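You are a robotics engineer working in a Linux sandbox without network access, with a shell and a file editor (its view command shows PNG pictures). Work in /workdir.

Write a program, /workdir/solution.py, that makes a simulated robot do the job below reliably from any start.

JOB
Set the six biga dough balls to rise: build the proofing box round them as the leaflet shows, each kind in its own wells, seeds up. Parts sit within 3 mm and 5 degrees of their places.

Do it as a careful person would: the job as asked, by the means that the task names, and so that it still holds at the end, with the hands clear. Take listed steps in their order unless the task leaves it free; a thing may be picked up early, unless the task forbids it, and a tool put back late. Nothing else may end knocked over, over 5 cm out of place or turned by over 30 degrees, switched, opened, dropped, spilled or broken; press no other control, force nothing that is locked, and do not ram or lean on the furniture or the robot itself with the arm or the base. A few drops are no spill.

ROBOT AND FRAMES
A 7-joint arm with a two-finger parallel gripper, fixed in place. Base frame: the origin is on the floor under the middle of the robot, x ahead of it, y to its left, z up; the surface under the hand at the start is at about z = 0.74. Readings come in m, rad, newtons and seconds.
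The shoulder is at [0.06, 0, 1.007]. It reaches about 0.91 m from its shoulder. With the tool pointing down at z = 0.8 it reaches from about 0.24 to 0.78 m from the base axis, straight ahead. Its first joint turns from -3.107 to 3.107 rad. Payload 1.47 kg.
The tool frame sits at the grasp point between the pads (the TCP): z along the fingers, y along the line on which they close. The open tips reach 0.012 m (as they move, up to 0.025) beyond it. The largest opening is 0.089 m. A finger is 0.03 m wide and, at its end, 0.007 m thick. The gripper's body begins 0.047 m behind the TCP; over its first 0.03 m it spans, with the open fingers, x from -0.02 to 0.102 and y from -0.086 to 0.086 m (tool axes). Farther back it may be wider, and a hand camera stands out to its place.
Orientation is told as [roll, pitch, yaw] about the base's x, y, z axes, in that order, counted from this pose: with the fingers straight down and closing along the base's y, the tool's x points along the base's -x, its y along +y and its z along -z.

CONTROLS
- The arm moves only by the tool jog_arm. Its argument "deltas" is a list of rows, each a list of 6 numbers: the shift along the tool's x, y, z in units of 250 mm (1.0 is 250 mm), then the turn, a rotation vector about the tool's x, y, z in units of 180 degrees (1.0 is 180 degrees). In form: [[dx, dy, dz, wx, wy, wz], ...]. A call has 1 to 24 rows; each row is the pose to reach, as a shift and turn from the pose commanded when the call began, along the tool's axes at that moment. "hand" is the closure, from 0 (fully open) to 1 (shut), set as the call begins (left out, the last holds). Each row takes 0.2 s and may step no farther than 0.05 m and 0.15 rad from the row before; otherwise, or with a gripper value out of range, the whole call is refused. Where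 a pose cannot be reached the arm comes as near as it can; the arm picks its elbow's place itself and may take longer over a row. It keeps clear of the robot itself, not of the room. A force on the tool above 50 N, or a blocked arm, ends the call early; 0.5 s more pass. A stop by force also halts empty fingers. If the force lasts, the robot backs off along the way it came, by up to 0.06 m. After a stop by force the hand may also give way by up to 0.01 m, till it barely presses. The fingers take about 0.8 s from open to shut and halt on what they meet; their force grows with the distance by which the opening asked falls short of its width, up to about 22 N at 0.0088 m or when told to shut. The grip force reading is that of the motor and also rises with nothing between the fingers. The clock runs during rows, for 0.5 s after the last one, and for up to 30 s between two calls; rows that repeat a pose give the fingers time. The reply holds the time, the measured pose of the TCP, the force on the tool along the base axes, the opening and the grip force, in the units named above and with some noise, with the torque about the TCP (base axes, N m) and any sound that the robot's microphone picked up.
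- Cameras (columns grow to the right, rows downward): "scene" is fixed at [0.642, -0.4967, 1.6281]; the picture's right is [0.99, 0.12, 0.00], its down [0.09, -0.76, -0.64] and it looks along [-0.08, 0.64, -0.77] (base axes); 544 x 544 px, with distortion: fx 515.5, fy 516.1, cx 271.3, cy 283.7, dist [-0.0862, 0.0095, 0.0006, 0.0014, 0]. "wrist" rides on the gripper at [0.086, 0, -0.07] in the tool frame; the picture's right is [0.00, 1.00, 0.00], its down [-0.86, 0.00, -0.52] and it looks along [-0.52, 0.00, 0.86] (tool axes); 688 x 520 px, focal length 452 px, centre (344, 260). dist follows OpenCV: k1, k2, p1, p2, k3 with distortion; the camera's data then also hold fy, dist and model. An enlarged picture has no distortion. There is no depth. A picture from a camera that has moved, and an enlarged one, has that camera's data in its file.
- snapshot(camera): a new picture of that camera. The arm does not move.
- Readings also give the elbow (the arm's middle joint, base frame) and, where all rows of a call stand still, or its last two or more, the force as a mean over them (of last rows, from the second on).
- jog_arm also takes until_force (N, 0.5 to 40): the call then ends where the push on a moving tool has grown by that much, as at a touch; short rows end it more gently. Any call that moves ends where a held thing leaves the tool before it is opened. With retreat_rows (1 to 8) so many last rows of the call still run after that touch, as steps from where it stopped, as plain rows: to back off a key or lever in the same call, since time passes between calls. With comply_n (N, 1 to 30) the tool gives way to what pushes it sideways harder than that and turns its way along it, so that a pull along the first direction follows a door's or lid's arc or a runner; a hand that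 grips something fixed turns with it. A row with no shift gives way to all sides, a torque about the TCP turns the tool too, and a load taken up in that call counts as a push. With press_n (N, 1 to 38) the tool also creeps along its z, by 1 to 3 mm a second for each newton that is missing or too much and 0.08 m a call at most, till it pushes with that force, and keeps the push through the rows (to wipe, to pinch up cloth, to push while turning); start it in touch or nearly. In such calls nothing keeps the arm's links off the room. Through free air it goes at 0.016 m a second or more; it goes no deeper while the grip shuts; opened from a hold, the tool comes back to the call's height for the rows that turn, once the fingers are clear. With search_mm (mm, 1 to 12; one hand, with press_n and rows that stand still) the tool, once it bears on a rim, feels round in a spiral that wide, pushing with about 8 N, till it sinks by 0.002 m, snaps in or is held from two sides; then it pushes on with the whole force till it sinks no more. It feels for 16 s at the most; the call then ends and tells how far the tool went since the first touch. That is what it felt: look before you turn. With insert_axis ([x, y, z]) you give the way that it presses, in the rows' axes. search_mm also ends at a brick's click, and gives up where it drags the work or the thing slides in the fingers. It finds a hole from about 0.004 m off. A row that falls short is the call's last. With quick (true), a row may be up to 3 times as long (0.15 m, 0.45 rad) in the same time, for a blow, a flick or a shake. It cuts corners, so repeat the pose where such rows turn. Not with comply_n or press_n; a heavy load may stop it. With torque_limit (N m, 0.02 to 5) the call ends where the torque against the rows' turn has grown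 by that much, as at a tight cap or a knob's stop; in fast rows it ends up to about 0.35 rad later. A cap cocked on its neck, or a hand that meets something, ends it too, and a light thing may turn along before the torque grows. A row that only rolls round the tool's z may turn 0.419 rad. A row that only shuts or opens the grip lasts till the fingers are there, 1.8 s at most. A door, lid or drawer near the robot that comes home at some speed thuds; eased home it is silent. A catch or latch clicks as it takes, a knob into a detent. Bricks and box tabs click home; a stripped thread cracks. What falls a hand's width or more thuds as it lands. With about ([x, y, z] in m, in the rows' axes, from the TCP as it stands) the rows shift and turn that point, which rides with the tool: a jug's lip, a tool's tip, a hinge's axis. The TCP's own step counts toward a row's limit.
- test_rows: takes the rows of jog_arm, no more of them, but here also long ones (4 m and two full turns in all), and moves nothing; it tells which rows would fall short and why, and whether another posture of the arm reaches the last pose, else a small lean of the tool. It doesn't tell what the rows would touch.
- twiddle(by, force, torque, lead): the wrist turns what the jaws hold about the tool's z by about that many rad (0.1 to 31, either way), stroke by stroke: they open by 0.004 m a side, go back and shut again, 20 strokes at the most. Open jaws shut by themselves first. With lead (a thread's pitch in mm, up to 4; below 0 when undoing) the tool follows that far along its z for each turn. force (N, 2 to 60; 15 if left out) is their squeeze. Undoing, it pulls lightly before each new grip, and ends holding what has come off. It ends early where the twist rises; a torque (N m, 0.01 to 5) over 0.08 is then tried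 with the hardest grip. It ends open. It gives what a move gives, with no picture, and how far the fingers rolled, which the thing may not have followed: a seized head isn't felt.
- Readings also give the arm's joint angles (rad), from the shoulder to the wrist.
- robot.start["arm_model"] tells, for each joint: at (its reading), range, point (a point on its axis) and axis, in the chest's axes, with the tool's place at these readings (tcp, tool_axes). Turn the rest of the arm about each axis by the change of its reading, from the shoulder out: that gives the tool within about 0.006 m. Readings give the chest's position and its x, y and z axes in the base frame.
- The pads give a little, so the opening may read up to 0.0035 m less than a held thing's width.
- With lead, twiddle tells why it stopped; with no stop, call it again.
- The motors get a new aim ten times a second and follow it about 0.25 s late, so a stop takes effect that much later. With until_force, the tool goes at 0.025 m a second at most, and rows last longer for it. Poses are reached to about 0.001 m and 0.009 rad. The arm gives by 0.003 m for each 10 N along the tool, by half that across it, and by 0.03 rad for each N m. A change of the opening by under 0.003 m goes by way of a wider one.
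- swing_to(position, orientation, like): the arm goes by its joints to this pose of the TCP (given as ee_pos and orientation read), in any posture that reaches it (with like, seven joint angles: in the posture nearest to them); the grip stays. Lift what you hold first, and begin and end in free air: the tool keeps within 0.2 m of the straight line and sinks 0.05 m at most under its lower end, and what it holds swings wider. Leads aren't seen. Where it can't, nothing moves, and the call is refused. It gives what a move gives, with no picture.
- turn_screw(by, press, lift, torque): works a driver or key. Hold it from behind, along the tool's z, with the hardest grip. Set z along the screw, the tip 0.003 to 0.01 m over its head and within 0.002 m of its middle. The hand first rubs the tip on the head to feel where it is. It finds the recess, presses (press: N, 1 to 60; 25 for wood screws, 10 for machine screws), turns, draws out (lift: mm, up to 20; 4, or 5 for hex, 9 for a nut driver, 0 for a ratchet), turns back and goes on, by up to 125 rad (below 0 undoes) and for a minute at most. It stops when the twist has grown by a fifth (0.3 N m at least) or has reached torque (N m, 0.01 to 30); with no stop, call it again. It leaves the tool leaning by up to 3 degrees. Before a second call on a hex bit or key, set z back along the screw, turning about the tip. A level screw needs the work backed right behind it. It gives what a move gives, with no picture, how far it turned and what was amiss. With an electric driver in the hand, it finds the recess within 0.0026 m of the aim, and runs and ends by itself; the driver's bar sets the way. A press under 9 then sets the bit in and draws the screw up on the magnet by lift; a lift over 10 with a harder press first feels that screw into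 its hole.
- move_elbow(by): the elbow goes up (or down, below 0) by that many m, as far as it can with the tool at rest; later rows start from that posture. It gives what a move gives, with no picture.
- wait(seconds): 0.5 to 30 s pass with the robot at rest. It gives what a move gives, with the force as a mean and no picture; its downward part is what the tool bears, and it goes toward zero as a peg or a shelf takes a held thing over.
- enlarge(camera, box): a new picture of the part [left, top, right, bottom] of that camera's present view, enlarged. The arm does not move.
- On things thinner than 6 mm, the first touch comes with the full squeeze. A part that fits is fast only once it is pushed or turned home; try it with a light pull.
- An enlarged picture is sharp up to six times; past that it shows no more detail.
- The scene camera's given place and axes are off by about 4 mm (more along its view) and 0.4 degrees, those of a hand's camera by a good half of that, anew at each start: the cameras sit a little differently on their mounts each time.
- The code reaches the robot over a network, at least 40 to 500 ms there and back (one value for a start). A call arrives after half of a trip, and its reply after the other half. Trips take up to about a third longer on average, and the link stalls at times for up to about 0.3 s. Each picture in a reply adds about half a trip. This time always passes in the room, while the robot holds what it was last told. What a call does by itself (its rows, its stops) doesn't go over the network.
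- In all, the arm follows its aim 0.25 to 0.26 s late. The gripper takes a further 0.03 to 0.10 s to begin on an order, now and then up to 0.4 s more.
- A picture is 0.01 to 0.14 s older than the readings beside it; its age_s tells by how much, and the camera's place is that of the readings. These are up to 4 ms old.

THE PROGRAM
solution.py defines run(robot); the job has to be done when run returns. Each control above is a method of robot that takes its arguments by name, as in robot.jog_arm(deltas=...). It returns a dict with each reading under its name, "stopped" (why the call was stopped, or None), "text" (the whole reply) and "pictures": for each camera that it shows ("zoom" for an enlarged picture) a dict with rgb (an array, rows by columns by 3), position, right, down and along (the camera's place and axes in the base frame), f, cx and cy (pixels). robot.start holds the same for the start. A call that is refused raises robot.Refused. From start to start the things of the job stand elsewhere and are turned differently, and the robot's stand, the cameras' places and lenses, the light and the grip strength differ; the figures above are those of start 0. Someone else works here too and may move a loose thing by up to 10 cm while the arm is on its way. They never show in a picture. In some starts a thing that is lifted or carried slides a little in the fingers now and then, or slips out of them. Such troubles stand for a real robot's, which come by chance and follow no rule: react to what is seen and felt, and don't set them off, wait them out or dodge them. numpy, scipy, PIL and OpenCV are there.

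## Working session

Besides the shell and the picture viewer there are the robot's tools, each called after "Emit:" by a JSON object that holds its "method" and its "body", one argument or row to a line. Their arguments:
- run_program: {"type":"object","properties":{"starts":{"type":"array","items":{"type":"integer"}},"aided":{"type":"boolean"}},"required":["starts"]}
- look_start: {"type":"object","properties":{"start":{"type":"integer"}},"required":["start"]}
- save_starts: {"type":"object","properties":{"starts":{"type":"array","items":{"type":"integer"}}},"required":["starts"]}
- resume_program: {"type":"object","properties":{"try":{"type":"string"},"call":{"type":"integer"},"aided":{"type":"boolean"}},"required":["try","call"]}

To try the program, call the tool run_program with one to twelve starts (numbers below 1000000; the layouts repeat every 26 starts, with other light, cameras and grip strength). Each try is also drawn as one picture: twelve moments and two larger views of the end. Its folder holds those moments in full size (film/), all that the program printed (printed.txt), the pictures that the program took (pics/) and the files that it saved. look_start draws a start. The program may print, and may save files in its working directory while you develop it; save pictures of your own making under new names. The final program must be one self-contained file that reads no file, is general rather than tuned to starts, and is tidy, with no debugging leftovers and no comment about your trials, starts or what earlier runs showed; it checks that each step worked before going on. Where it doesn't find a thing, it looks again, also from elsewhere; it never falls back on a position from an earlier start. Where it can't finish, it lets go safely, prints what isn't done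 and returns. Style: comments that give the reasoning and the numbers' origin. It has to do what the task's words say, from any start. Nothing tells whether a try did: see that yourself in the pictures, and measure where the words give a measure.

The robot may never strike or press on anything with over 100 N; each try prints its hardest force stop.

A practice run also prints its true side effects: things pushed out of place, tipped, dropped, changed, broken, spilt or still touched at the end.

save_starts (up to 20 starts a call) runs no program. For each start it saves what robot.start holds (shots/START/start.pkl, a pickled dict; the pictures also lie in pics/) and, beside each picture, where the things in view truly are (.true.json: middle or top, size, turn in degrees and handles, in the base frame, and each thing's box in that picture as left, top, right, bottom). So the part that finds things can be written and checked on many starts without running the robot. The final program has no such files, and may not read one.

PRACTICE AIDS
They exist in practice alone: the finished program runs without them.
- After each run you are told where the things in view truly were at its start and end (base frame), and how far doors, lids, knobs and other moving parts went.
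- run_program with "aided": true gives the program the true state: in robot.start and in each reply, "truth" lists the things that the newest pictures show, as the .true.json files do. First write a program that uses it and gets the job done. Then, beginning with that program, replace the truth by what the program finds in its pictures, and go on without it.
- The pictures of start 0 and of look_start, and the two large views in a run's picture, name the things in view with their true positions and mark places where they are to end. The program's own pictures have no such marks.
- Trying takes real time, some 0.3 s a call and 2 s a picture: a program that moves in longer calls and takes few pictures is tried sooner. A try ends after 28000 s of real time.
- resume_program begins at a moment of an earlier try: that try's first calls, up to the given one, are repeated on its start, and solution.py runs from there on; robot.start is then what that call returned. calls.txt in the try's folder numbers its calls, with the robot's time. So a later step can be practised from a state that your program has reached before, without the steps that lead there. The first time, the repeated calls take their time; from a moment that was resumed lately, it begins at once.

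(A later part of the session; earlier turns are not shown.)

```bash
cd /workdir/dev; cat src/80_skills.py
```

```text
# --------------------------------------------------------------------------------------
# Choosing grips
# --------------------------------------------------------------------------------------

LAST_STRETCH = 0.04         # so far the fingers come and go along their own direction


class Planner(Watcher):
    failed = ()                             # tool poses at which a grasp came to nothing

    def reaches(self, tool):
        """Whether the arm can work at this pose and lift a part from there. A grip is chosen
        with more to spare, as the part will not sit in it quite as planned."""
        spare = 0.11 if self.held else 0.16
        if any(self.arm.posture(p, spare) is None for p in (tool, raised(tool, 0.03))):
            return False
        lifted = self.arm.within_reach(at_height(tool, self.ceiling() + 0.1))
        return all(self.arm.posture(p) is not None for p in (backed(tool, LAST_STRETCH), lifted))

    def strain(self, tool):
        """What speaks against a pose: its lean, a wrist so near the shoulder that the arm
        may meet itself, and earlier failures in much the same pose."""
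        cramped = max(0.26 - np.linalg.norm(wrist_of(tool) - self.arm.pivots[0]), 0)
        failures = sum(distance(p, tool) < 0.02 and angle_between(p, tool) < 25 * DEG
                       for p in self.failed)
        return 3 * lean_of(tool) ** 2 + 30 * cramped + 2 * failures

    def effort(self, tool, grip, gap, cloud, limit):
        """How awkward it is to bring the hand, open by gap, to this pose and to close it in
        that grip; inf where that is over limit."""
        strain = self.strain(tool)
        least = max(4 * MM / max(limit - strain, 1e-6), 1 * MM)     # the room that limit asks for
        if lean_of(tool) > grip.steepest + bool(self.held) * 8 * DEG or least > 12 * MM:
            return np.inf
        room = min(self.room(tool, gap, cloud), 12 * MM)
        if room < least or not self.reaches(tool) or self.room(tool, grip.width, cloud) <= 0:
            return np.inf
        near = backed(tool, LAST_STRETCH)
        top = self.aloft(backed(near, 0.02), gap, False)
        for p in [backed(tool, LAST_STRETCH / 2), near, *Arm.line(near, top)]:
            room = min(room, self.room(p, gap, cloud))
            if room < least:
                return np.inf
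        return np.inf if self.arm.posture(top) is None else 4 * MM / room + strain

    def best_place(self, thing, in_hand, grip, places, limit=99):
        """Of the places, with all the turns that leave the part the same, the easiest."""
        best, chosen = limit, None
        for place in places:
            cloud = self.obstacles(thing, place)
            for turned in thing.kind.turns:
                tool = place @ turned @ inverse(in_hand)
                cost = self.effort(tool, grip, grip.going, cloud, best - 0.01)
                if cost < best:
                    best, chosen = cost, place @ turned
        return best, chosen

    def choose_grip(self, thing, where, places, grips=None):
        """The grip that is easiest both for taking a thing at where and for setting it down
        at one of the places, or None."""
        cloud, placing, best, chosen = self.obstacles(thing, where), {}, 99, None
        grips = thing.kind.grips if grips is None else grips
        for grip in sorted(grips, key=lambda g: g.cost + lean_of(where @ g.taking)):
            # Grips that differ only by a turn that leaves the part the same set it down alike.
            alike = min(tuple((t @ grip.tool).round(4).flat) for t in thing.kind.turns)
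            limit = best - grip.cost - placing.get(alike, 0.33) - 0.01
            cost = self.effort(where @ grip.taking, grip, grip.coming, cloud, limit)
            if cost < limit:
                if alike not in placing:
                    in_hand = inverse(grip.tool)
                    placing[alike], _ = self.best_place(thing, in_hand, grip, places, best)
                if grip.cost + cost + placing[alike] < best:
                    best, chosen = grip.cost + cost + placing[alike], grip
        return chosen

    def resting_places(self, thing, tilt=0.0, skip=0):
        """Places for a thing at the most open spot in easy reach, after skip better ones, or,
        if it does not fit there, the place that it came from. A ball may be given a tilt."""
        spots = self.table[::7]
        spots = spots[np.abs(np.hypot(*(spots - self.arm.pivots[0, :2]).T) - 0.48) < 0.1]
        sides = ConvexHull(self.table).equations
        room = np.min([KDTree(self.obstacles(thing)[:, :2]).query(spots)[0],
                       -(spots @ sides[:, :2].T + sides[:, 2]).max(1),
                       self.from_walls(spots) - 0.1], axis=0)       # the hand needs that much
        for _ in range(skip):
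            room[np.hypot(*(spots - spots[room.argmax()]).T) < 0.1] = 0
        x, y = spots[room.argmax()]
        if room.max() < thing.kind.shape.radius + 0.01:
            return [thing.home]
        if thing.kind is K_THERMOMETER:
            # With its stem pointing away, the hand leans outward to take it.
            outward = np.r_[x, y] - self.arm.pivots[0, :2]
            return [p for p in thermometer_rests(x, y) if p[:2, 2] @ outward < -0.2][::2]
        if thing.kind.shape is BALL:
            leaning = pose(axes=turn((0, tilt, 0)))
            middle, lowest = apply(leaning, BALL.middle), apply(leaning, BALL.cloud).min(0)
            leaning[:3, 3] = -middle[0], -middle[1], -lowest[2]
            return [level(x, y, TABLE, yaw * DEG) @ leaning for yaw in range(0, 360, 30)]
        return [level(x, y, TABLE, yaw * DEG) for yaw in range(0, 180, 30)]


# --------------------------------------------------------------------------------------
# Taking and setting down
# --------------------------------------------------------------------------------------

class Bump(Trouble):
    """The hand touched something where all should be free."""


class BadGrip(Trouble):
    """The part has to be put down and taken anew."""


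class Builder(Planner):
    def creep(self, goal, step=0.02):
        """A straight move near other things. A light touch ends it, and the hand goes back."""
        start = self.arm.aim
        stop = self.arm.jog(Arm.line(start, goal, step) + [goal], until_force=4)
        if stop and distance(self.arm.tool, goal) > 2.5 * MM:
            self.arm.move(start, step=0.02)
            raise Bump("the hand touched something on its way")

    def grasp(self, thing, grip):
        """Closes the hand on a thing, measuring its place twice on the way down."""
        arm, gap = self.arm, grip.coming
        self.rise()
        if abs(arm.asked_gap - gap) > 1 * MM:
            arm.set_gap(gap)
        self.travel(self.aloft(backed(thing.where @ grip.taking, LAST_STRETCH + 0.02), gap, False))
        views = [self.picture()]
        self.refit(thing, views)
        self.failed += (thing.where @ grip.taking,)
        self.creep(backed(thing.where @ grip.taking, LAST_STRETCH))
        views.append(self.picture())
        # A pane matches fairly well anywhere along its length, so more is asked of it.
        self.refit(thing, views, 3 * MM, sure=0.3 * (thing.kind in PANES))
        self.creep(thing.where @ grip.taking, 5 * MM)
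        self.shut_on(thing, grip)
        self.failed = self.failed[:-1]

    def take(self, thing, grip):
        arm = self.arm
        self.grasp(thing, grip)
        self.held, self.grip = thing, grip
        self.in_hand = inverse(arm.tool) @ thing.where @ grip.taking @ inverse(grip.tool)
        thing.home = thing.home if thing.host else thing.where
        thing.host = thing.seat = None
        arm.move(raised(arm.aim, 0.03), step=0.012)
        self.rise()
        self.see_load(6 * MM)

    def shut_on(self, thing, grip):
        """Hard parts get the full grip. Dough gets about half: the force grows with the
        opening asked falling short of the width, by 2.5 N a millimetre."""
        arm, soft = self.arm, thing.kind.shape is BALL
        arm.set_gap(grip.width - (6 if soft else 20) * MM)
        if soft and arm.gap < grip.width - 2 * MM:
            arm.set_gap(arm.gap - 5.5 * MM)
        if not self.holds() or not -(12 if soft else 4.5) * MM < arm.gap - grip.width < 3 * MM:
            note("shut to", arm.gap / MM)
            self.open_and_leave(grip.coming + max(arm.gap - grip.width, 0))
            raise Missing(thing)

    def holds(self):
        return self.arm.gap > self.arm.asked_gap + 1.2 * MM

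    def open_and_leave(self, gap):
        self.arm.set_gap(gap)
        self.held = None
        self.arm.move(backed(self.arm.aim, LAST_STRETCH), step=0.015)
        self.rise()

    def see_load(self, reach):
        """Takes a picture and measures in it how the part sits in the fingers."""
        view, kind = self.picture(), self.held.kind
        view.load, last = [], view.tool @ self.in_hand
        shape = EDGE_ON.get(kind.shape, kind.shape)
        pads = view.tool @ pose((0, 0, tip_depth(view.gap) - 10 * MM))

        def measure(slid, swung):
            """A match from one first guess, rated lower the less likely its movement is."""
            swing = pads @ pose(axes=turn((0, swung * DEG, 0))) @ inverse(pads)
            guess = raised(swing @ last, -slid * MM)
            found = fit(shape, guess, [view], kind.hand_slack, reach, frame=pads)
            shift = (found.where @ inverse(last) @ pads - pads)[:3, 3] * (1, 1, 0.2)
            doubt = np.linalg.norm(shift) / MM + 0.4 * angle_between(last, found.where) / DEG
            return found.support - 0.01 * doubt, found

        # It may have slid down between the pads, or swung about the line that joins them.
        if kind.shape is BALL:
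            # Only its size tells a ball's distance, and poorly, so a shift counts as a slide.
            found = search(BALL, raised(last, -4 * MM), [view], (0, 2 * MM, 6 * MM),
                           axes=turn(UP * yaw_of(pads)), by_hue=True)
        else:
            rated = [measure(0, 0)]
            for swings, enough in (((0,), 0.72), ((-5, 5), 0.6),
                                   ((-28, -22, -16, -10, 10, 16, 22, 28), 0.4)):
                if max(score for score, _ in rated) < enough + 0.1 * (kind is not K_PAN):
                    rated += [measure(slid, swung) for slid in (0, 4, 8, 12) for swung in swings]
            found = max(rated, key=lambda r: r[0])[1]
        if not self.holds() or found.support < 0.28:
            raise BadGrip(f"the {kind.name} is not seen in the hand")
        self.in_hand, view.load = inverse(view.tool) @ found.where, [(kind.shape, found.where)]
        return view

    def height_over(self, place):
        return (self.arm.tool @ self.in_hand)[2, 3] - place[2, 3]

    def sink(self, depth, step, force=3):
        """Goes straight down until the load touches; returns whether it did."""
        count = max(int(np.ceil(depth / step)), 1)
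        stop = self.arm.jog([raised(self.arm.aim, -depth * (k + 1) / count) for k in range(count)],
                            until_force=force)
        if not self.holds():
            raise Trouble(f"the {self.held.kind.name} slipped out")
        return bool(stop)

    def enter(self, place, entry):
        """Lowers the load from just over the seat's rim to just under it, if it will go."""
        arm, free = self.arm, self.arm.feel()
        rim = raised(arm.aim, entry - self.height_over(place))
        for sweep in range(3):
            touched = self.sink(arm.aim[2, 3] - rim[2, 3] + 3 * MM, 1 * MM)
            push = arm.feel() - free
            note("entry", touched, push, push[3:] @ place[:3, 1], (self.height_over(place) - entry) / MM)
            if not touched and push[2] < 1.5 and abs(push[3:] @ place[:3, 1]) < 0.1:
                # A pane caught by one end swings in the fingers with hardly any force.
                before = self.in_hand
                if self.held.kind in PANES:
                    self.see_load(3 * MM)
                swung = turn_vector(self.in_hand @ inverse(before))[1]
                note("swung", swung / MM)
                return abs(swung) < 0.014
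            if sweep < 2:
                # Caught on the rim: lean on it lightly and sweep across the slot.
                size = (1 + 0.5 * sweep) * MM
                arm.jog([shifted(rim, place[:3, :3] @ (x * size, y * size, -1.5 * MM))
                         for x in (0, 1, -1) for y in (0, 1, 2, 1, 0, -1, -2, -1)][1:]
                        + [raised(rim, -1.5 * MM)])
        return False

    def bed(self, place, unsure):
        """Lowers the load until it rests, slowly over the last stretch; returns how far it
        then is above its place. A pane rubs in its slots, so it is pushed harder."""
        force = 7 if self.held.kind in PANES else 3
        for _ in range(15):
            before = self.height_over(place)
            if not (before - unsure > 5 * MM and self.sink(before - unsure, 5 * MM, force)):
                self.sink(self.height_over(place) + 3 * MM, 1 * MM, force)
            left = self.height_over(place)
            note("left", left / MM)
            if left < 3 * MM or left > before - 1 * MM:
                break
        return left

    def centre(self, place):
        """The arm wanders by a millimetre or so as it sinks. Where no seat guides the load,
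        it is lifted a little and set down again if that has happened."""
        for _ in range(2):
            miss = (place - self.arm.tool @ self.in_hand)[:3, 3] * (1, 1, 0)
            note("centre", miss / MM)
            if np.linalg.norm(miss) < 1.2 * MM:
                return
            up = raised(self.arm.aim, 2 * MM)
            self.arm.move(up, shifted(up, whole_steps(miss, SHIFT_STEP)))
            self.sink(4 * MM, 1 * MM)

    def let_go(self, place):
        self.relocate(self.held, place)
        self.open_and_leave(self.grip.going)

    def easiest(self, places):
        """The place for the load. If it sits deeper in the hand than was planned, the fingers
        may touch before it does, and it then drops the last millimetres."""
        for drop in (0, 2 * MM, 4 * MM):
            place = self.best_place(self.held, self.in_hand, self.grip,
                                    [raised(p, drop) for p in places])[1]
            if place is not None:
                return raised(place, -drop)
        raise BadGrip(f"the {self.held.kind.name} cannot be set down as it is held")

    def lay_down(self, places):
        """Puts the load down on the table: at one of the places or else as it hangs.
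        It may roll or rock there, so it has to be looked for again."""
        arm, thing = self.arm, self.held
        try:
            tool = self.easiest(places) @ inverse(self.in_hand)
        except BadGrip:
            tool = pose(axes=tool_axes(arm.bearing(places[0][:3, 3])[0] + np.pi))
            load = apply(tool @ self.in_hand, thing.kind.shape.cloud)
            tool[:3, 3] = places[0][:3, 3] - (*load.mean(0)[:2], min(load[:, 2].min(), -0.025))
        self.travel(self.aloft(tool, arm.gap, True))
        self.creep(raised(tool, 0.025))
        self.sink(0.03, 1.5 * MM)
        self.let_go(arm.tool @ self.in_hand)
        thing.lost = thing.tumbled = True

    def set_down(self, host, seat):
        """Sets the load in a seat of host. Load and host are measured in the same pictures,
        so the arm's own errors, a millimetre or so, drop out."""
        arm, thing, kind = self.arm, self.held, self.held.kind
        place = self.easiest([host.where @ seat])
        turned = inverse(host.where) @ place
        # A ball that lay askew hangs lower than it seems to.
        unsure = (14 if kind.shape is BALL else 5) * MM
        over = raised(turned, kind.entry + unsure)
        # The camera looks back under the hand, so from beyond the seat it sees more of host.
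        # The pan hangs to one side and hides that side, so it is moved farther that way.
        above = self.aloft(place @ inverse(self.in_hand), arm.gap, True)
        beyond = above[:3, :3] @ (0.05, self.in_hand[1, 3] * (kind is K_PAN), 0) * (1, 1, 0)
        self.travel(next((p for p in (shifted(above, beyond), shifted(above, beyond / 2))
                          if arm.posture(p) is not None), above))
        from_above = self.see_load(6 * MM)
        # The lid's glass dulls the edges behind it, and from nearer its lip hides them.
        self.refit(host, [from_above], 5 * MM, HOST_SLACK, sure=-0.1 * (kind is K_LID))
        # The picture tells least well how far the load is from the camera, so further tries
        # are made a little nearer and farther.
        for aside in np.array([0, 1, -1]) * kind.doubt:
            tool = host.where @ over @ inverse(self.in_hand)
            arm.move(at_height(tool, arm.aim[2, 3]))
            self.creep(tool)
            close = self.picture() if kind.shape is BALL else self.see_load(3 * MM)
            if kind is not K_LID:           # from so near, little of host is left to see
                self.refit(host, [from_above, close], 3 * MM, HOST_SLACK, sure=-0.15)
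            tool = host.where @ over @ inverse(self.in_hand)
            arm.settle(shifted(tool, aside * unit(tool[:3, 0] * (1, 1, 0))), self.in_hand[:3, 3])
            start, place = arm.aim, host.where @ turned
            if kind.entry == 0 or self.enter(place, kind.entry):
                # With half of its stem in the hole, the thermometer slides home by itself.
                # Of balls and panes, the height in the hand is known least well.
                spare = {THERMOMETER: 29, BALL: 6, LONG_PANE: 7, SHORT_PANE: 7}.get(kind.shape, 3.5)
                if self.bed(place, unsure) < spare * MM:
                    if kind.entry == 0 or kind is K_LID:
                        self.centre(place)
                    thing.host, thing.seat = host, seat
                    return self.let_go(place)
            arm.move(start, step=0.02)
            if kind.shape is BALL:
                break
        raise BadGrip(f"the {kind.name} does not go in")
```

```bash
cd /workdir/dev; cat src/60_kinds.py src/65_find.py
```

```text
# --------------------------------------------------------------------------------------
# Kinds of things, and how each is held
# --------------------------------------------------------------------------------------

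class Grip:
    """A way to hold a part: the tool's pose in the part's frame, and the width held.

    The pads' middle line runs through point, and the tips end that far beyond it (mm).
    A hand that leans outward reaches farther, so a light part may be taken with the pads
    askew by some degrees; it turns flat to them as it comes free."""

    def __init__(self, point, beyond, width, yaw, pitch=0, roll=0, askew=0, cost=0.0):
        axes = tool_axes(yaw * DEG, pitch * DEG) @ turn((roll * DEG, 0, 0))
        self.width, self.cost = width * MM, cost + bool(askew) + abs(askew) / 10
        depth = beyond * MM - tip_depth(self.width)
        self.tool = pose(np.array(point) * MM + depth * axes[:, 2], axes)
        pivot = pose((0, 0, -depth))
        self.taking = self.tool @ pivot @ pose(axes=turn((askew * DEG, 0, 0))) @ inverse(pivot)
        # The openings with which the fingers come and go; there is little room in the box.
        self.coming, self.going = self.width + 10 * MM, self.width + 4 * MM
        self.steepest = 58 * DEG            # leaning farther, the wrist comes near the table


def cross_grips(offsets, z, beyonds, width, askews):
    """Grips across a long part. offsets tell how far from its middle, towards the camera;
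    the first is the best, as the camera then sees an end and the part hangs level."""
    return [Grip((-s * offset, 0, z), beyond, width, 90 - 90 * s, pitch, askew=askew,
                 cost=0.2 * (beyonds[0] - beyond) + abs(pitch) / 6 + abs(offset - offsets[0]) / 20)
            for offset, s, beyond, pitch, askew
            in itertools.product(offsets, (1, -1), beyonds, (0, 18, -18), askews)]


def rail_grips():
    """Those for a rail on its side only serve to roll it upright: see Job.right_rail."""
    grips = cross_grips((24, 50, -10), 14, (4, 2), 14, ASKEW)
    for yaw in (0, np.pi):
        frame = level(0, 0, 0, yaw) @ inverse(ON_SIDE)
        for grip in cross_grips((42, 60), 7, (4, 2), 20, ASKEW[:7]):
            grip.tool, grip.taking = frame @ grip.tool, frame @ grip.taking
            grip.going, grip.steepest = grip.width + 12 * MM, 65 * DEG
            grips.append(grip)
    return grips


ASKEW = (0, 5, -5, 9, -9, 13, -13, 17, -17, 21, -21)

# Tints as ranges of log(red / green) and log(blue / green), both less the table's, and of
# how speckled the surface is. Measured on the parts, with a margin.
SPECK = 5.5 * MM            # the size of the dough's specks between the seeds
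ANY = (-9, 9)
GREEN = ((-0.09, 0.08), (-0.1, 0.1), ANY)
PALE = ((0.09, 0.23), (0.11, 0.3), ANY)
STEELY = ((0.03, 0.23), (0.05, 0.33), ANY)      # steel also mirrors some of the table
WOODEN = ((0.24, 0.55), (-0.4, 0.03), ANY)
FLOURY = ((0.1, 0.5), (-0.3, 0.27), ANY)
BRICK_RED = ((0.57, 1), (-0.35, 0), ANY)
SKY_BLUE = ((-0.5, -0.08), (0.15, 0.55), ANY)
DOUGHY = ((0.1, 0.24), (0.02, 0.22), (-9, 0.04))
BLUE_SEEDS = ((0.09, 0.25), (0.11, 0.36), (0.07, 9))
BROWN_SEEDS = ((0.27, 0.65), (-0.18, 0.15), (0.07, 9))


class Kind:
    """What is known of a kind of thing; lengths are given in mm.

    count   how many there are
    face    the height at which its tint shows from above
    turns   how many turns about its z leave it the same
    entry   how deep it goes into its seat
    doubt   how far a picture may misjudge its distance when it is held
    droop   how far its end may sink on the way, should it swing in the fingers
    levels  the heights over the table at which it may stand
    floor   the height at which it comes to lie if it falls into the box
    The slacks tell how far a picture may correct its pose at rest and in the hand (mm, mrad)."""

    def __init__(self, name, count, shape, tint, face, grips=(), turns=2, entry=0, doubt=0.7,
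                 droop=0, levels=(0,), floor=None, rest_slack=(8, 8, 1, 2, 2, 80),
                 hand_slack=(4, 0.7, 3, 8, 60, 8)):
        self.name, self.count, self.shape, self.grips = name, count, shape, grips
        self.tint = tint
        self.face, self.entry, self.doubt, self.droop = np.array([face, entry, doubt, droop]) * MM
        self.levels, self.floor = TABLE + np.array(levels) * MM, floor and TABLE + floor * MM
        self.turns = [level(0, 0, 0, 2 * np.pi * k / turns) for k in range(turns)]
        self.rest_slack, self.hand_slack = np.array(rest_slack) * MM, np.array(hand_slack) * MM

    def proof(self, where):
        """The support that tells it from look-alikes."""
        if self.shape is BALL:
            return 0.45 if in_box(where) else 0.53
        # Lying down, so small a shape as the thermometer fits much by chance.
        return 0.6 if self.shape is THERMOMETER and tilt_of(where) > 30 * DEG else 0.45


class Thing:
    def __init__(self, kind):
        self.kind, self.where = kind, np.eye(4)
        self.home = self.where              # where it last stood on the table
        self.lost = True                    # where is not to be trusted
        self.tumbled = False                # it has left the hand elsewhere than in its seat
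        self.host = self.seat = None        # the thing that it has been set in, and its place there

    def rides_on(self, other):
        return self.host is not None and (self.host is other or self.host.rides_on(other))

    @property
    def cloud(self):
        return apply(self.where, self.kind.shape.cloud)


def ball_kind(name, tint):
    """Steep grips, through the ball's middle, serve to turn an overturned one up again."""
    heights = ((12, 0, 0), (16, 0, 0.3), (18.5, 0, 1), (18.5, 11, 1.3), (18.5, -11, 1.3))
    holds = [(z, pitch, roll, cost) for pitch in (0, 12, 24, 30, 36, 45, -12, -24)
             for z, roll, cost in heights]
    holds += [(17.5, s * pitch, 0, 2) for pitch in range(45, 181, 10) for s in (1, -1)]
    grips = [Grip((0, 0, z), 3, 48, yaw, pitch, roll, cost=cost)
             for yaw in range(0, 360, 15) for z, pitch, roll, cost in holds]
    return Kind(f"{name} dough ball", 2, BALL, tint, 26, grips, turns=24, levels=(6,), floor=48,
                rest_slack=(8, 8, 8, 0, 0, 0))


def thermometer_grips():
    """The head is held by its rim, leaning so that the camera sees the stem from the side.

    Where the head lies flat, on the block or on its face, only the pads' lower corners reach
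    down to the rim. Held by its faces it cannot go into the lid, but it can be fetched from
    far out."""
    grips = []
    for yaw in range(0, 360, 15):
        heading = turn(UP * yaw * DEG)
        grips += [Grip((0, 0, 65), beyond, 42, yaw, -lean, cost=(11 - beyond) / 4)
                  for lean in (0, 15, 27, 36, 45, 54, 72, 90, 105, 120) for beyond in (11, 7)]
        for lean in (15, 27, 36, 45, 54):
            # The middle of the tips, with the corner 5 mm past the axis and 2 mm clear.
            out, up = 16 * np.cos(lean * DEG) - 5, 16 * np.sin(lean * DEG) + 2
            grips += [Grip(heading @ (out, 0, 58.5 + up), 0, 42, yaw, -lean, cost=2.5),
                      Grip(heading @ (out, 0, 71.8 - up), 0, 42, yaw, lean - 180, cost=2.5)]
        for roll, askew in itertools.product((90, -90), (0, 12, -12, 22, -22, 32, -32)):
            grips.append(Grip(heading @ (0, 13 * np.sign(roll), 65), 8, 13, yaw, roll=roll,
                              askew=askew, cost=1))
    return grips


def pane_kind(name, shape):
    """The camera stands 86 mm out from the fingers and has to see the pane's end face. Grips
    nearer to the end, or leaning along the pane, reach farther where the stand is askew."""
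    half = shape.box[1, 0] / MM
    grips = [Grip((s * (from_end - half), 0, 92), 18, 5, 90 - 90 * s, pitch, cost=cost)
             for from_end, pitch, cost in ((72, 0, 0), (48, 0, 0.5), (48, -18, 1)) for s in (1, -1)]
    return Kind(name, 2, shape, SKY_BLUE, 94, grips, entry=98, levels=(8,),
                rest_slack=(8, 8, 1, 20, 4, 80))


K_BASE = Kind("proofing box base", 1, BASE, PALE, 20)
K_TILE = Kind("terracotta warming tile", 1, TILE, BRICK_RED, 14,
              cross_grips((0, 14, -14, 28, -28), 11, (7, 4), 54, ASKEW[:5]), entry=6, floor=22)
K_RAIL = Kind("wooden rail", 2, RAIL, WOODEN, 14, rail_grips(), entry=10, droop=15, floor=24)
K_PAN = Kind("roll pan", 1, PAN, PALE, 20,
             [Grip((x, s * 72, 9), 0, 2, yaw, cost=abs(x) / 30)
              for x in (0, -30, 30) for s in (1, -1) for yaw in (0, 180)],
             droop=35, floor=40, hand_slack=(4, 1.5, 3, 60, 40, 15))
FLOURED = ball_kind("floured", DOUGHY)
POPPY = ball_kind("poppy seed", BLUE_SEEDS)
FLAX = ball_kind("flax seed", BROWN_SEEDS)
SEEDED = (POPPY, FLAX)
K_LONG = pane_kind("long side pane", LONG_PANE)
K_SHORT = pane_kind("short side pane", SHORT_PANE)
PANES = (K_LONG, K_SHORT)
K_LID = Kind("proofing box lid", 1, LID, SKY_BLUE, 13,
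             [Grip((0, 0, 28), 10.5 - abs(pitch) / 6, 34.4, yaw, pitch,
                   cost=0.3 * (yaw % 180 == 0) + abs(pitch) / 10)
              for yaw in range(0, 360, 90) for pitch in (0, 18, -18)],
             entry=8, floor=116, hand_slack=(4, 1, 3, 20, 60, 60))
K_THERMOMETER = Kind("dial thermometer", 1, THERMOMETER, STEELY, 68, thermometer_grips(),
                     turns=24, entry=58.5, doubt=3, levels=(-47, 6.5), floor=76,
                     rest_slack=(8, 8, 4, 150, 150, 150), hand_slack=(4, 1, 4, 40, 150, 40))
K_RACK = Kind("pane stand", 1, RACK, None, 32)      # hidden by the panes, and told by them
K_BLOCK = Kind("thermometer block", 1, BLOCK, WOODEN, 45, turns=4)
K_BOARD = Kind("floured board", 1, BOARD, FLOURY, 12)
K_LEAFLET = Kind("leaflet", 1, LEAFLET, PALE, 10, turns=1)

# The order in which things are looked for: those found first rule out look-alikes.
KINDS = (K_BASE, K_PAN, K_LID, K_TILE, K_LEAFLET, K_LONG, K_SHORT, K_RACK, K_RAIL,
         POPPY, FLAX, FLOURED, K_BOARD, K_BLOCK, K_THERMOMETER)


# --------------------------------------------------------------------------------------
# Finding things
# --------------------------------------------------------------------------------------

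CELL = 4 * MM               # the grid of the maps that show the table from above


def likeness(view, tint, scale):
    """From 0 to 1, how well each pixel fits a tint; scale is in pixels per metre."""
    hues, specks = view.hues - view.lens.cast, 0
    if tint[2] != ANY:
        grey = view.log[..., 1]
        specks = blurred(np.minimum(grey - despeckled(grey, SPECK * scale), 0.3), 3 * MM * scale)
        hues = blurred(hues, 2 * MM * scale)
    match = np.prod([np.clip(np.minimum(value - low, high - value) / 0.04 + 0.5, 0, 1)
                     * np.ones_like(view.free, np.float32)
                     for value, (low, high) in zip((hues[..., 0], hues[..., 1], specks), tint)], 0)
    # Floured dough is the brightest thing on the table; where it is overexposed, it has no hue.
    return np.maximum(match, (view.rgb.max(2) > 248) & (tint is DOUGHY))


class Overhead:
    """A part of the table as seen from straight above, pieced together from views."""

    def __init__(self, views, outline):
        """outline holds points on the table; things are looked for within their hull."""
        self.views, self.corner = views, outline.min(0) - 0.1
        self.size = tuple(int(side / CELL) for side in outline.max(0) + 0.1 - self.corner)
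        self.within = self.region(outline)

    def region(self, outline):
        mask = np.zeros(self.size[::-1], np.uint8)
        return cv2.fillConvexPoly(mask, cv2.convexHull(self.cells(outline)), 1)

    def cells(self, points):
        return ((points[..., :2] - self.corner) / CELL).round().astype(np.int32)

    def place(self, column, row):
        return self.corner + CELL * np.array([column, row]).T

    def bare_table(self):
        """Points at which the views show the table's green; stray green elsewhere is left out."""
        green = cv2.erode(np.uint8(self.map(GREEN, TABLE) > 0.2), np.ones((3, 3), np.uint8))
        _, patch = cv2.connectedComponents(cv2.dilate(green, np.ones((21, 21), np.uint8)))
        if not green.any():
            raise Trouble("the table is not seen")
        largest = np.bincount(patch[green > 0]).argmax()
        return self.place(*np.nonzero(green & (patch == largest))[::-1])

    def map(self, tint, z, known=()):
        """+0.5 where the views show the tint at height z, -0.5 where not, 0 where unseen.

        Pixels that show a known thing count against the tint, but only a little, as that
        thing may be hiding the one looked for."""
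        total, (x, y) = 0, self.corner
        cells = np.array([[CELL, 0, x], [0, CELL, y], [0, 0, z], [0, 0, 1]])
        for view in self.views:
            taken = view.cover([*known, *view.load])
            match = likeness(view, tint, view.focal[0] / (view.eye[2] - z)) * (1 - taken) - 0.5
            weight = view.free * (1 - np.float32(0.8) * taken)
            lens = np.vstack([np.c_[np.diag(view.focal), view.centre], (0, 0, 1)])
            total += cv2.warpPerspective(np.dstack([match * weight, weight]).astype(np.float32),
                                         lens @ inverse(view.camera)[:3] @ cells, self.size,
                                         flags=cv2.INTER_LINEAR | cv2.WARP_INVERSE_MAP)
        return total[..., 0] / np.maximum(total[..., 1], 0.2)

    def sightings(self, kind, z, known, most, within):
        """(score, pose) where the kind's footprint has its tint and the surroundings do not."""
        tinted = self.map(kind.tint, z + kind.face, known)
        radius = np.hypot(*kind.shape.corners.T[:2]).max()
        half = int(radius / CELL) + 5
        yaws = np.arange(0, 2 * np.pi / len(kind.turns), max(2 * CELL / radius, 4 * DEG))
        scores = []
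        for yaw in yaws:
            inside = np.zeros((2 * half + 1,) * 2, np.uint8)
            for solid in kind.shape.solids:
                flat = apply(level(0, 0, 0, yaw), solid.corners)[:, :2] / CELL + half
                cv2.fillConvexPoly(inside, cv2.convexHull((16 * flat).astype(np.int32)), 1, shift=4)
            around = cv2.dilate(inside, np.ones((7, 7), np.uint8)) - inside
            if kind is K_THERMOMETER:       # lying down, its head fills only the middle
                inside = cv2.erode(inside, np.ones((5, 5), np.uint8))
            kernel = np.float32(inside / inside.sum() - around / around.sum())
            scores.append(cv2.filter2D(tinted, -1, kernel, borderType=cv2.BORDER_CONSTANT))
        best, which, found = np.max(scores, 0) * within, np.argmax(scores, 0), []
        while len(found) < most and best.max() > 0.1:
            row, column = np.unravel_index(best.argmax(), best.shape)
            found.append((best.max(), level(*self.place(column, row), z, yaws[which[row, column]])))
            span = np.maximum(0.9 * kind.shape.box[1, :2], 0.02)
            spent = apply(found[-1][1], [(*span * c, 0) for c in CORNERS])
            cv2.fillConvexPoly(best, self.cells(spent), 0)
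        return found

    def identify(self, kind, figure, known, count, box, tumbled):
        """The poses of up to count things of a kind, with the shape figure, the surest first.

        known lists the (shape, pose) of other things. With box, the base's pose, they are
        also looked for in the box."""
        carrier = {BALL: BOARD, THERMOMETER: BLOCK}.get(kind.shape)
        shapes = (LONG_PANE, SHORT_PANE) if kind in PANES else (kind.shape,)
        twins = [p for p in known if p[0] in shapes]
        areas = [(z, self.within, [p for p in known if p[0] is not carrier]) for z in kind.levels]
        if tumbled and kind in (K_TILE, K_RAIL):        # pan, lid and board are about as high
            areas.append((kind.floor, self.within, twins))
        elif box is not None and kind.floor:
            areas.append((kind.floor, self.region(apply(box, BASE.corners)), twins))
        rests = [np.eye(4)] + [ON_SIDE] * (tumbled and kind is K_RAIL)
        spare = 10 if kind is FLOURED else 2        # flour and steel have the same tint
        matches = [(tinted, pin_down(kind, figure, where @ rest, self.views, known))
                   for z, within, masks in areas
                   for tinted, where in self.sightings(kind, z, masks, count + spare, within)
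                   for rest in rests]
        found = []
        for tinted, match in sorted(matches, key=lambda m: -m[0] - 2 * m[1].support):
            note("   cand", kind.name, tinted, match.support, match.where[:3, 3] / MM, tilt_of(match.where) / DEG)
            if match.support > kind.proof(match.where) \
                    and all(distance(match.where, w) > 0.03 for w in found) \
                    and all(distance(match.where, w) > 0.02 for _, w in twins):
                found.append(match.where)
        return found[:count]


def thermometer_rests(x, y, z=TABLE):
    """The ways in which the thermometer can lie on a surface with its head over a point: on
    its rim and its stem's tip, on its rim alone, and on its face."""
    for tilt, height, headings in ((72, 22, 24), (90, 21, 24), (180, 6.5, 1)):
        for k in range(headings):
            axes = turn(UP * 2 * np.pi * k / headings) @ turn((0, tilt * DEG, 0))
            yield pose(np.array([x, y, z + height * MM]) - axes @ THERMOMETER_HEAD, axes)


def lies_over(where):
    """Whether a thing lies on its side, rather than standing on either end."""
    return abs(where[2, 2]) < 0.8


def locate_thermometer(where, views, hiding):
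    """Its head's height tells whether it lies on the table or the lid, or stands in its block."""
    x, y, z = apply(where, THERMOMETER_HEAD)
    rests = thermometer_rests(x, y, TABLE if z < TABLE + 0.1 else TABLE + LID_TOP * MM)
    if 0.05 < z - TABLE < 0.1:
        rests, hiding = [level(x, y, TABLE + 6.5 * MM)], hiding + [(BLOCK, level(x, y, TABLE))]
    tried = [search(THERMOMETER, rest, views[-3:], (14 * MM, 14 * MM, 0), hiding, finest=2 * MM)
             for rest in rests]
    fits = []
    for guess, _, _ in sorted(tried, key=lambda t: -t.support)[:6]:
        slack = np.r_[3, 3, lies_over(guess) * np.r_[2, 40, 40, 150]] * MM
        head = pose(apply(guess, THERMOMETER_HEAD))
        fits.append(fit(THERMOMETER, guess, views, slack, 3 * MM, hiding, head))
    return max(fits, key=lambda f: f.support)


def pin_down(kind, figure, where, views, hiding):
    """Matches a kind's edges to the views, from a sighting that may be a centimetre off."""
    views = [view for view in views if view.shows(apply(where, kind.shape.corners)).mean() > 0.2]
    if not views:
        return Fit(where, 0, 0)
    if kind.shape is BALL:
        return locate_ball(where, views, (14 * MM, 14 * MM, 6 * MM), hiding)
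    if kind is K_THERMOMETER:
        return locate_thermometer(where, views, hiding)
    # What has fallen into the box may lie across its ridges.
    slack = kind.rest_slack * (2, 2, 1, 0, 0, 1) + in_box(where) * np.r_[0, 0, 5, 100, 100, 0] * MM
    if kind is K_LEAFLET and where[:2, 1] @ where[:2, 3] < 0:       # it faces the robot
        where = where @ level(0, 0, 0, np.pi)
    if kind in PANES or kind is K_LEAFLET:
        # These stand tall, so their tint hardly tells where they end.
        where, spans = levelled(where), (0.04 if kind in PANES else 0.12, 0.004, 0)
        across = slack * (0, 1, 0, 0, 0, 1)
        for reach in (10,) if kind in PANES else (40, 15):
            where = fit(kind.shape, where, views, across, reach * MM, hiding, where).where
        where = search(kind.shape, where, views, spans, hiding, where[:3, :3], 2 * MM).where
    for reach in (12, 8, 4) if in_box(where) else (5, 3) if kind in PANES else (12, 4):
        found = fit(figure, where, views, slack, reach * MM, hiding, levelled(where))
        where = found.where
    return found
```

```bash
cd /workdir/dev; cat src/70_cell.py src/75_watch.py
```

```text
# --------------------------------------------------------------------------------------
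# Getting about without touching anything
# --------------------------------------------------------------------------------------

CAMERA_AT = np.array([0.086, 0, -0.07])    # the hand's camera in the tool frame
CAMERA_LEAN = 31.1 * DEG                   # between its line of sight and the fingers
OVERHEAD = 15 * MM                         # room kept over the tallest part on the way


def looking_at(target, reach, yaw, pitch=CAMERA_LEAN):
    """The tool's pose that puts target in the middle of the picture."""
    axes = tool_axes(yaw, pitch)
    sight = axes @ np.array([-np.sin(CAMERA_LEAN), 0, np.cos(CAMERA_LEAN)])
    return pose(np.asarray(target) - reach * sight - axes @ CAMERA_AT, axes)


def backed(tool, by):
    return shifted(tool, -by * tool[:3, 2])


def lean_of(tool):
    return np.arccos(np.clip(-tool[2, 2], -1, 1))


def box_corners(boxes):
    pick = np.array(list(itertools.product((0, 1), repeat=3)))
    return boxes[:, pick, (0, 1, 2)].reshape(-1, 3)


def box_distance(points, boxes):
    """The least distance between any point and any box."""
    outside = np.maximum(boxes[:, :1] - points, points - boxes[:, 1:])
    return np.sqrt(np.square(np.maximum(outside, 0)).sum(2).min(initial=1.0))


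class Cell:
    """The arm, its camera, and what is known to stand on the table."""

    def __init__(self, robot):
        self.robot, self.arm, self.lens = robot, Arm(robot), Lens()
        self.things = [Thing(kind) for kind in KINDS for _ in range(kind.count)]
        self.held = self.grip = None        # the thing held, and the grip it was taken in
        self.in_hand = None                 # its pose in the tool frame
        self.table = np.zeros((0, 2))       # points at which the table has been seen bare
        self.walls = np.zeros((0, 3))       # each row times (x, y, 1) is the distance from one

    def picture(self):
        view = View({**self.arm.reading, **self.robot.snapshot(camera="wrist")}, "wrist", self.lens)
        if self.held:
            view.load = [(self.held.kind.shape, view.tool @ self.in_hand)]
        return view

    def others(self, thing):
        return [t for t in self.things if t is not thing and t is not self.held]

    def obstacles(self, besides=None, near=None):
        cloud = np.vstack([np.zeros((0, 3))] + [t.cloud for t in self.others(besides)])
        return cloud if near is None else cloud[np.hypot(*(cloud - near[:3, 3]).T[:2]) < 0.35]

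    def from_walls(self, points):
        return (points[:, :2] @ self.walls[:, :2].T + self.walls[:, 2]).min(1, initial=1.0)

    def room(self, tool, gap, cloud, laden=False):
        """How far the hand, and what it holds if laden, is from table, walls and cloud."""
        boxes = hand_boxes(gap)
        corners = apply(tool, box_corners(boxes))
        near = ((cloud > corners.min(0) - 0.03) & (cloud < corners.max(0) + 0.03)).all(1)
        least = min(corners[:, 2].min() - TABLE, self.from_walls(corners).min(),
                    box_distance(apply(inverse(tool), cloud[near]), boxes))
        if laden and self.held:
            shape, where = self.held.kind.shape, tool @ self.in_hand
            least = min(least, self.from_walls(apply(where, shape.corners)).min(),
                        box_distance(apply(inverse(where), cloud), shape.box[None]))
        return least

    def ceiling(self):
        """The height above which there is nothing but the leaflet."""
        tops = [(t.kind.shape.corners @ t.where[2, :3]).max() + t.where[2, 3] for t in self.things
                if t.kind is not K_LEAFLET and t is not self.held]
        return max(tops + [TABLE + POST_TOP * MM]) + OVERHEAD

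    def aloft(self, tool, gap, laden):
        """The pose from which the hand can travel: over a load, or back along the fingers."""
        lowest = apply(tool, box_corners(hand_boxes(gap)))[:, 2].min()
        if laden and self.held:
            load = apply(tool @ self.in_hand, self.held.kind.shape.corners)
            lowest = min(lowest, load[:, 2].min() - self.held.kind.droop)
        short = max(self.ceiling() - lowest, 0)
        aside = np.zeros(2) if laden and self.held else tool[:2, 2] / tool[2, 2]
        way = np.r_[aside / max(np.linalg.norm(aside) / 0.7, 1), 1]
        return self.arm.within_reach(shifted(tool, short * way)) if short else tool

    def goes_straight(self, start, goal):
        """Large parts are carried level and in a line; the joints' own way is surer otherwise."""
        return self.held is not None and max(lean_of(start), lean_of(goal)) < 10 * DEG

    def leg(self, start, goal):
        """Poses on the way from start to goal."""
        first, last = self.arm.posture(start), self.arm.posture(goal)
        if last is None:
            return None
        first = self.arm.joints if first is None else first
        shares = np.linspace(0, 1, int(np.abs(last - first).max() / 0.15) + 6)[1:-1]
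        poses = [self.arm.forward(first + s * (last - first))[0] for s in shares]
        if self.goes_straight(start, goal):
            for s, p in zip(shares, poses):
                p[:3, 3] = start[:3, 3] + s * (goal[:3, 3] - start[:3, 3])
        return poses

    def rise(self):
        """Lifts the hand over all parts and, by a wall or the leaflet, draws it away from that."""
        arm, cloud = self.arm, self.obstacles()
        up = self.aloft(arm.aim, arm.gap, True)
        if distance(up, arm.aim) > 2 * MM:
            arm.move(up, step=0.025)

        def room(tool):
            return self.room(tool, arm.gap if self.held else FULL_GAP, cloud, True)

        if room(up) < 11 * MM:
            around = [shifted(up, (*way, 0.01)) for way in circle(0.045, sides=12)]
            arm.move(max([up] + [p for p in around if arm.posture(p) is not None], key=room))

    def travel(self, goal):
        """Goes to a pose aloft: directly, or by a point higher up and nearer to the robot."""
        self.rise()
        start, cloud = self.arm.aim, self.obstacles()
        (a, _), (b, _) = self.arm.bearing(start[:3, 3]), self.arm.bearing(goal[:3, 3])
        routes = [[goal]] + [[raised(start, up), raised(goal, up), goal] for up in (0.03, 0.07)]
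        for radius, up, p in itertools.product((0.45, 0.36), (0.04, 0.12), (goal, start)):
            z = max(start[2, 3], goal[2, 3]) + up
            via = pose(self.arm.pivots[0] * (1, 1, 0) + turn(UP * (a + b) / 2) @ (radius, 0, z),
                       tool_axes(yaw_of(p)))
            routes.append([via, goal])
        for route in routes:
            legs = [self.leg(*ends) for ends in zip([start] + route, route)]
            if all(leg is not None and all(self.room(p, self.arm.gap, cloud, True) > 10 * MM
                                           for p in leg) for leg in legs):
                for leg, p in zip(legs, route):
                    try:
                        if self.goes_straight(self.arm.aim, p):
                            self.arm.move(p, spin=self.arm.spin_to(p))
                        else:
                            self.arm.swing(p)
                    except self.robot.Refused:      # the robot found no way of its own
                        note("REFUSED", self.arm.joints, self.arm.posture(p))
                        self.arm.move(*leg, p)
                return
        raise Trouble("no free way for the hand")

    def look_at(self, target, reach, heading=None, pitch=CAMERA_LEAN):
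        """Takes a picture of target, as nearly from the wanted side and slant as there is room."""
        arm, cloud = self.arm, self.obstacles()
        self.rise()
        if not self.held and arm.asked_gap < FULL_GAP - 3 * MM:
            arm.set_gap(FULL_GAP)
        heading = yaw_of(arm.aim) if heading is None else heading
        tips = np.arange(-3, 2) * 0.25
        if self.held and self.held.kind.shape.radius > 0.06:
            pitch, tips = 0, (0, 0.12, -0.12)       # a large part would twist out of a tilted hand
        changes = sorted(itertools.product(np.arange(-8, 8) * np.pi / 8, tips),
                         key=lambda c: abs(c[0]) + 3 * abs(c[1]))
        for turned, tipped in changes:
            tool = looking_at(target, reach, heading + turned, pitch + tipped)
            tool = raised(tool, self.aloft(tool, arm.gap, True)[2, 3] - tool[2, 3])
            if arm.posture(tool) is not None and self.room(tool, arm.gap, cloud, True) > 25 * MM:
                self.travel(tool)
                return self.picture()
        raise Trouble("no place to look from")


# --------------------------------------------------------------------------------------
# Keeping track of where things are
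# --------------------------------------------------------------------------------------

HOST_SLACK = (2 * MM, 2 * MM, 0, 0, 0, 0.008)       # for what has been measured well before
FLAT_SLACK = (8 * MM, 8 * MM, 0, 0, 0, 0.08)        # for what can only have slid
WORKSPACE = np.array([(-0.5, -1.1), (1.2, 1.1)])    # a little more than the arm can reach


class Missing(Trouble):
    def __init__(self, thing):
        super().__init__(f"the {thing.kind.name} is not where it was")
        self.thing = thing


def upright_frame(p):
    """The same pose of a round thing, spun about its own axis so that its y is level."""
    axis = p[:3, 2]
    return pose(p[:3, 3], turn(UP * np.arctan2(axis[1], axis[0])) @ turn((0, tilt_of(p), 0)))


def walls_behind(table, robot):
    """The table stands in a corner of the room: walls rise at its far side and its left end."""
    angle = cv2.minAreaRect(np.float32(table))[2] * DEG
    sides = [turn(UP * (angle + k * np.pi / 2))[:2, :2].T for k in range(4)]
    far, left = max(sides, key=lambda s: s[0] @ (table.mean(0) - robot))
    return np.array([(*-side, (table @ side).max()) for side in (far, left)])


class Watcher(Cell):
    fruitless = 0                           # how often the whole table was searched in vain

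    def one(self, kind):
        return next(t for t in self.things if t.kind is kind)

    def in_the_way(self, thing):
        return [(t.kind.shape, t.where) for t in self.others(thing)
                if not (t.lost or t.rides_on(thing))]

    def figure(self, thing):
        """The shape by which a thing is matched, as it is filled by now."""
        riders = [(t.kind.shape, inverse(thing.where) @ t.where)
                  for t in self.things if t.rides_on(thing)]
        return Filled(thing.kind.shape, riders) if riders else thing.kind.shape

    def relocate(self, thing, where):
        """Notes a thing's new pose; what sits in it has come along."""
        for other in self.things:
            if other.rides_on(thing):
                other.where = where @ inverse(thing.where) @ other.where
        spun = thing.kind.shape in (BALL, THERMOMETER) and lies_over(where)
        thing.where = upright_frame(where) if spun else where

    def match(self, thing, where, views, reach, slack=None, sure=0.0):
        """Measures a thing near a pose; None if it is not there. sure asks for more support."""
        if slack is None:
            # What sits in its seat has a known height, and so has a thermometer on either end.
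            slack = thing.kind.rest_slack * (1, 1, not thing.host, 1, 1, 1)
            slack[2:] *= thing.kind is not K_THERMOMETER or lies_over(where)
        if thing.kind.shape is BALL:
            found = locate_ball(where, views, slack[:3], self.in_the_way(thing))
            return found.where if found.firm > 0.95 * thing.kind.proof(where) + sure / 3 else None
        figure, frame = self.figure(thing), levelled(where)

        def fitted(guess, within):
            return fit(figure, guess, views, slack, within, self.in_the_way(thing), frame)

        found = fitted(where, reach)
        if thing.kind is K_BASE:
            # Seen from above, its upper and lower edges lie only 3 mm apart, so a match right
            # where it should be is preferred to one that is about as good.
            close = fitted(where, 1.5 * MM)
            found = close if close.support > found.support - 0.08 else found
        elif thing.kind in PANES and not thing.host and found.support < 0.8:
            # The stand's slots let a pane lean by 3 degrees either way.
            leaning = max((fitted(frame @ pose((0, y * MM, 0), turn((lean * DEG, 0, 0))), 3 * MM)
                           for y in (-3, 0, 3) for lean in (-2.6, 2.6)), key=lambda f: f.support)
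            found = leaning if leaning.support > found.support + 0.08 else found
        return found.where if found.support > 0.4 + sure and found.firm > 0.2 + sure else None

    def refit(self, thing, views, reach=6 * MM, slack=None, sure=0.0):
        """Measures a thing anew; if it is not quite where it was, looks round there first."""
        where = self.match(thing, thing.where, views, reach, slack, sure)
        if where is None:
            near = search(self.figure(thing), thing.where, views[-1:], (0.014, 0.014, 0),
                          self.in_the_way(thing), finest=1 * MM, by_hue=in_box(thing.where))
            where = self.match(thing, near.where, views[-1:], reach, sure=max(sure, 0.2))
        if where is None:
            raise Missing(thing)
        self.relocate(thing, where)

    def side_views(self, thing):
        middle = apply(thing.where, thing.kind.shape.middle)
        facing = self.arm.bearing(middle)[0] + np.pi
        return [self.look_at(middle, 0.28, facing + side, CAMERA_LEAN - 20 * DEG)
                for side in (-1.2, 1.2)]

    def size_up(self, ball):
        """Looks at a ball from three sides to see how it lies."""
        middle = apply(ball.where, BALL.middle)
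        facing = self.arm.bearing(middle)[0] + np.pi
        views = [self.look_at(middle, 0.24, facing + side, CAMERA_LEAN - slant * DEG)
                 for side, slant in ((-1.2, 40), (1.2, 40), (np.pi, 30))]
        found = lean_ball(ball.where, views, self.in_the_way(ball), ball.kind in SEEDED)
        if found.support < ball.kind.proof(ball.where):
            raise Missing(ball)
        self.relocate(ball, found.where)

    def survey(self, offset):
        """Pictures from straight above, along two arcs round the robot as far as the table goes.

        Walls may stand at its far edges, so the hand stays 0.1 m inside the part already seen."""
        arm, views = self.arm, []
        foot = arm.pivots[0] * (1, 1, 0)
        first = arm.bearing(self.robot.start["ee_pos"])[0] + offset
        spots = [foot + turn(UP * (first + 0.38 * k)) @ (radius, 0, TABLE)
                 for k in sorted(range(-7, 8), key=abs) for radius in (0.42, 0.66)]
        open_spots = [0]
        while open_spots:
            spot = spots.pop(open_spots[0])
            try:
                views.append(self.look_at(spot, 0.54, arm.bearing(spot)[0] + np.pi))
            except Trouble:
                if not views:
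                    raise
            self.lens.balance(views)
            bare = Overhead(views, WORKSPACE).bare_table()
            self.table = np.unique(np.vstack([self.table, bare]), axis=0)
            sides = ConvexHull(self.table).equations
            sides[:, 2] += 0.1 * (sides @ (*foot[:2], 1) < 0)
            open_spots = sorted((k for k, s in enumerate(spots) if (sides @ (*s[:2], 1)).max() < 0),
                                key=lambda k: np.linalg.norm(spots[k] - spot))
        self.walls = walls_behind(self.table, foot[:2])
        return views

    def seek(self, things, views, outline):
        """Looks in the views, within an outline on the table, for the lost ones of the things."""
        overhead, base, block = Overhead(views, outline), self.one(K_BASE), self.one(K_BLOCK)
        for kind in KINDS:
            lost = [t for t in things if t.kind is kind and t.lost]
            if kind is K_RACK:
                self.place_stand()
            if not (lost and kind.tint):
                continue
            box = None if base.lost or distance(lost[0].where, base.where) > 0.25 else base.where
            tumbled = any(t.tumbled for t in lost)
            clues = self.figure(lost[0]), self.in_the_way(lost[0]), len(lost), box, tumbled
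            found = overhead.identify(kind, *clues)
            if not found and kind in SEEDED and tumbled:
                found = overhead.identify(FLOURED, *clues)      # overturned, it shows plain dough
            for thing, where in zip(lost, found):
                # Of the turns that look alike, the one nearest to how it stood.
                where = min((where @ turned for turned in kind.turns),
                            key=lambda p: abs(wrap(yaw_of(p) - yaw_of(thing.where))))
                self.relocate(thing, where)
                thing.lost, thing.host, thing.seat = False, None, None
                if kind is K_THERMOMETER and block.lost and tilt_of(where) < 30 * DEG:
                    block.where, block.lost = level(*where[:2, 3], TABLE), False    # under the dial
                note("FOUND", kind.name, where[:3, 3] / MM, yaw_of(where) / DEG, tilt_of(where) / DEG)

    def loose_panes(self):
        return [t for t in self.others(None) if t.kind in PANES and not (t.lost or t.host)]

    def place_stand(self):
        stand, panes = self.one(K_RACK), [t.where for t in self.loose_panes()]
        if len(panes) == 4:
            stand.where = level(*np.mean(panes, 0)[:2, 3], TABLE, yaw_of(panes[0]))
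            stand.lost = False

    def pin_down(self, thing, views):
        return pin_down(thing.kind, self.figure(thing), thing.where, views, self.in_the_way(thing))

    def confirm(self, views):
        """Measures anew all that stands loose; what is in view but not in its place is lost."""
        for thing in self.others(None):
            if thing.kind.tint and not (thing.lost or thing.host):
                found = self.pin_down(thing, views)
                if found.support > thing.kind.proof(found.where):
                    self.relocate(thing, found.where)
                elif found.support:
                    note("LOST", thing.kind.name, found.support)
                    thing.lost = True

    def take_stock(self):
        """Looks over the whole table, if need be a second time from other places."""
        views = []
        for offset in (0, 0.19):
            views += self.survey(offset)
            self.confirm(views)
            self.seek(self.things, views, self.table)
            if not any(t.lost for t in self.things if t.kind.grips or t.kind is K_BASE):
                break
        return views

    def look_round(self, thing, place):
        """Looks for a thing near a place. Another worker moves it by 0.1 m at most."""
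        point = apply(place, thing.kind.shape.middle)
        near = self.table[np.hypot(*(self.table - point[:2]).T) < 0.25]
        facing, views = self.arm.bearing(point)[0] + np.pi, []
        for side, slant in ((0, 0), (1.3, 20), (-1.3, 20), (np.pi, 10)):
            views.append(self.look_at(point, 0.28 + thing.kind.shape.radius, facing + side,
                                      CAMERA_LEAN - slant * DEG))
            if len(views) > 1:
                self.seek([thing], views, np.vstack([near, point[:2]]))
                if not thing.lost:
                    return

    def find(self, *kinds):
        """Makes sure that all things of these kinds are known."""
        for thing in [t for kind in kinds for t in self.things if t.kind is kind]:
            if thing.lost and thing.where[2, 3] > 0:        # it has been seen before
                self.look_round(thing, thing.where)
            if thing.lost and thing.kind is FLOURED and not self.one(K_BOARD).lost:
                self.look_round(thing, self.one(K_BOARD).where)     # white on white, from near
            if thing.lost:
                self.take_stock()
            if thing.lost:
                self.fruitless += 1
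                raise Trouble(f"a {thing.kind.name} is nowhere to be seen")

    def calibrate(self, views):
        """Fits the camera's mounting to the base, seen from all round."""
        base = self.one(K_BASE)
        middle = base.where[:3, 3] + 0.05 * UP
        facing = self.arm.bearing(middle)[0] + np.pi
        close = [self.look_at(middle, 0.33, facing + side, CAMERA_LEAN - slant * DEG)
                 for side, slant in ((-2.2, 15), (-1, 35), (0, 0), (1, 35), (2.2, 15))]
        base.where = level(*base.where[:2, 3], TABLE, yaw_of(base.where))
        for reach in (8 * MM, 3 * MM):
            base.where = fit(BASE, base.where, views + close, (0.01, 0.01, 0.002, 0, 0, 0.05),
                             reach, lens_slack=[0.003] * 3 + [0.006] * 3).where
        if any(self.match(base, base.where, [view], 3 * MM, HOST_SLACK) is None for view in close):
            self.lens.fix = np.eye(4)
            raise Missing(base)
        for thing in self.others(base):
            if not thing.lost and thing.kind.grips and thing.kind is not K_THERMOMETER:
                found = self.pin_down(thing, views + close)
                thing.where = found.where if found.support > 0.45 else thing.where
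        if views:
            self.seek(self.things, views, self.table)
```

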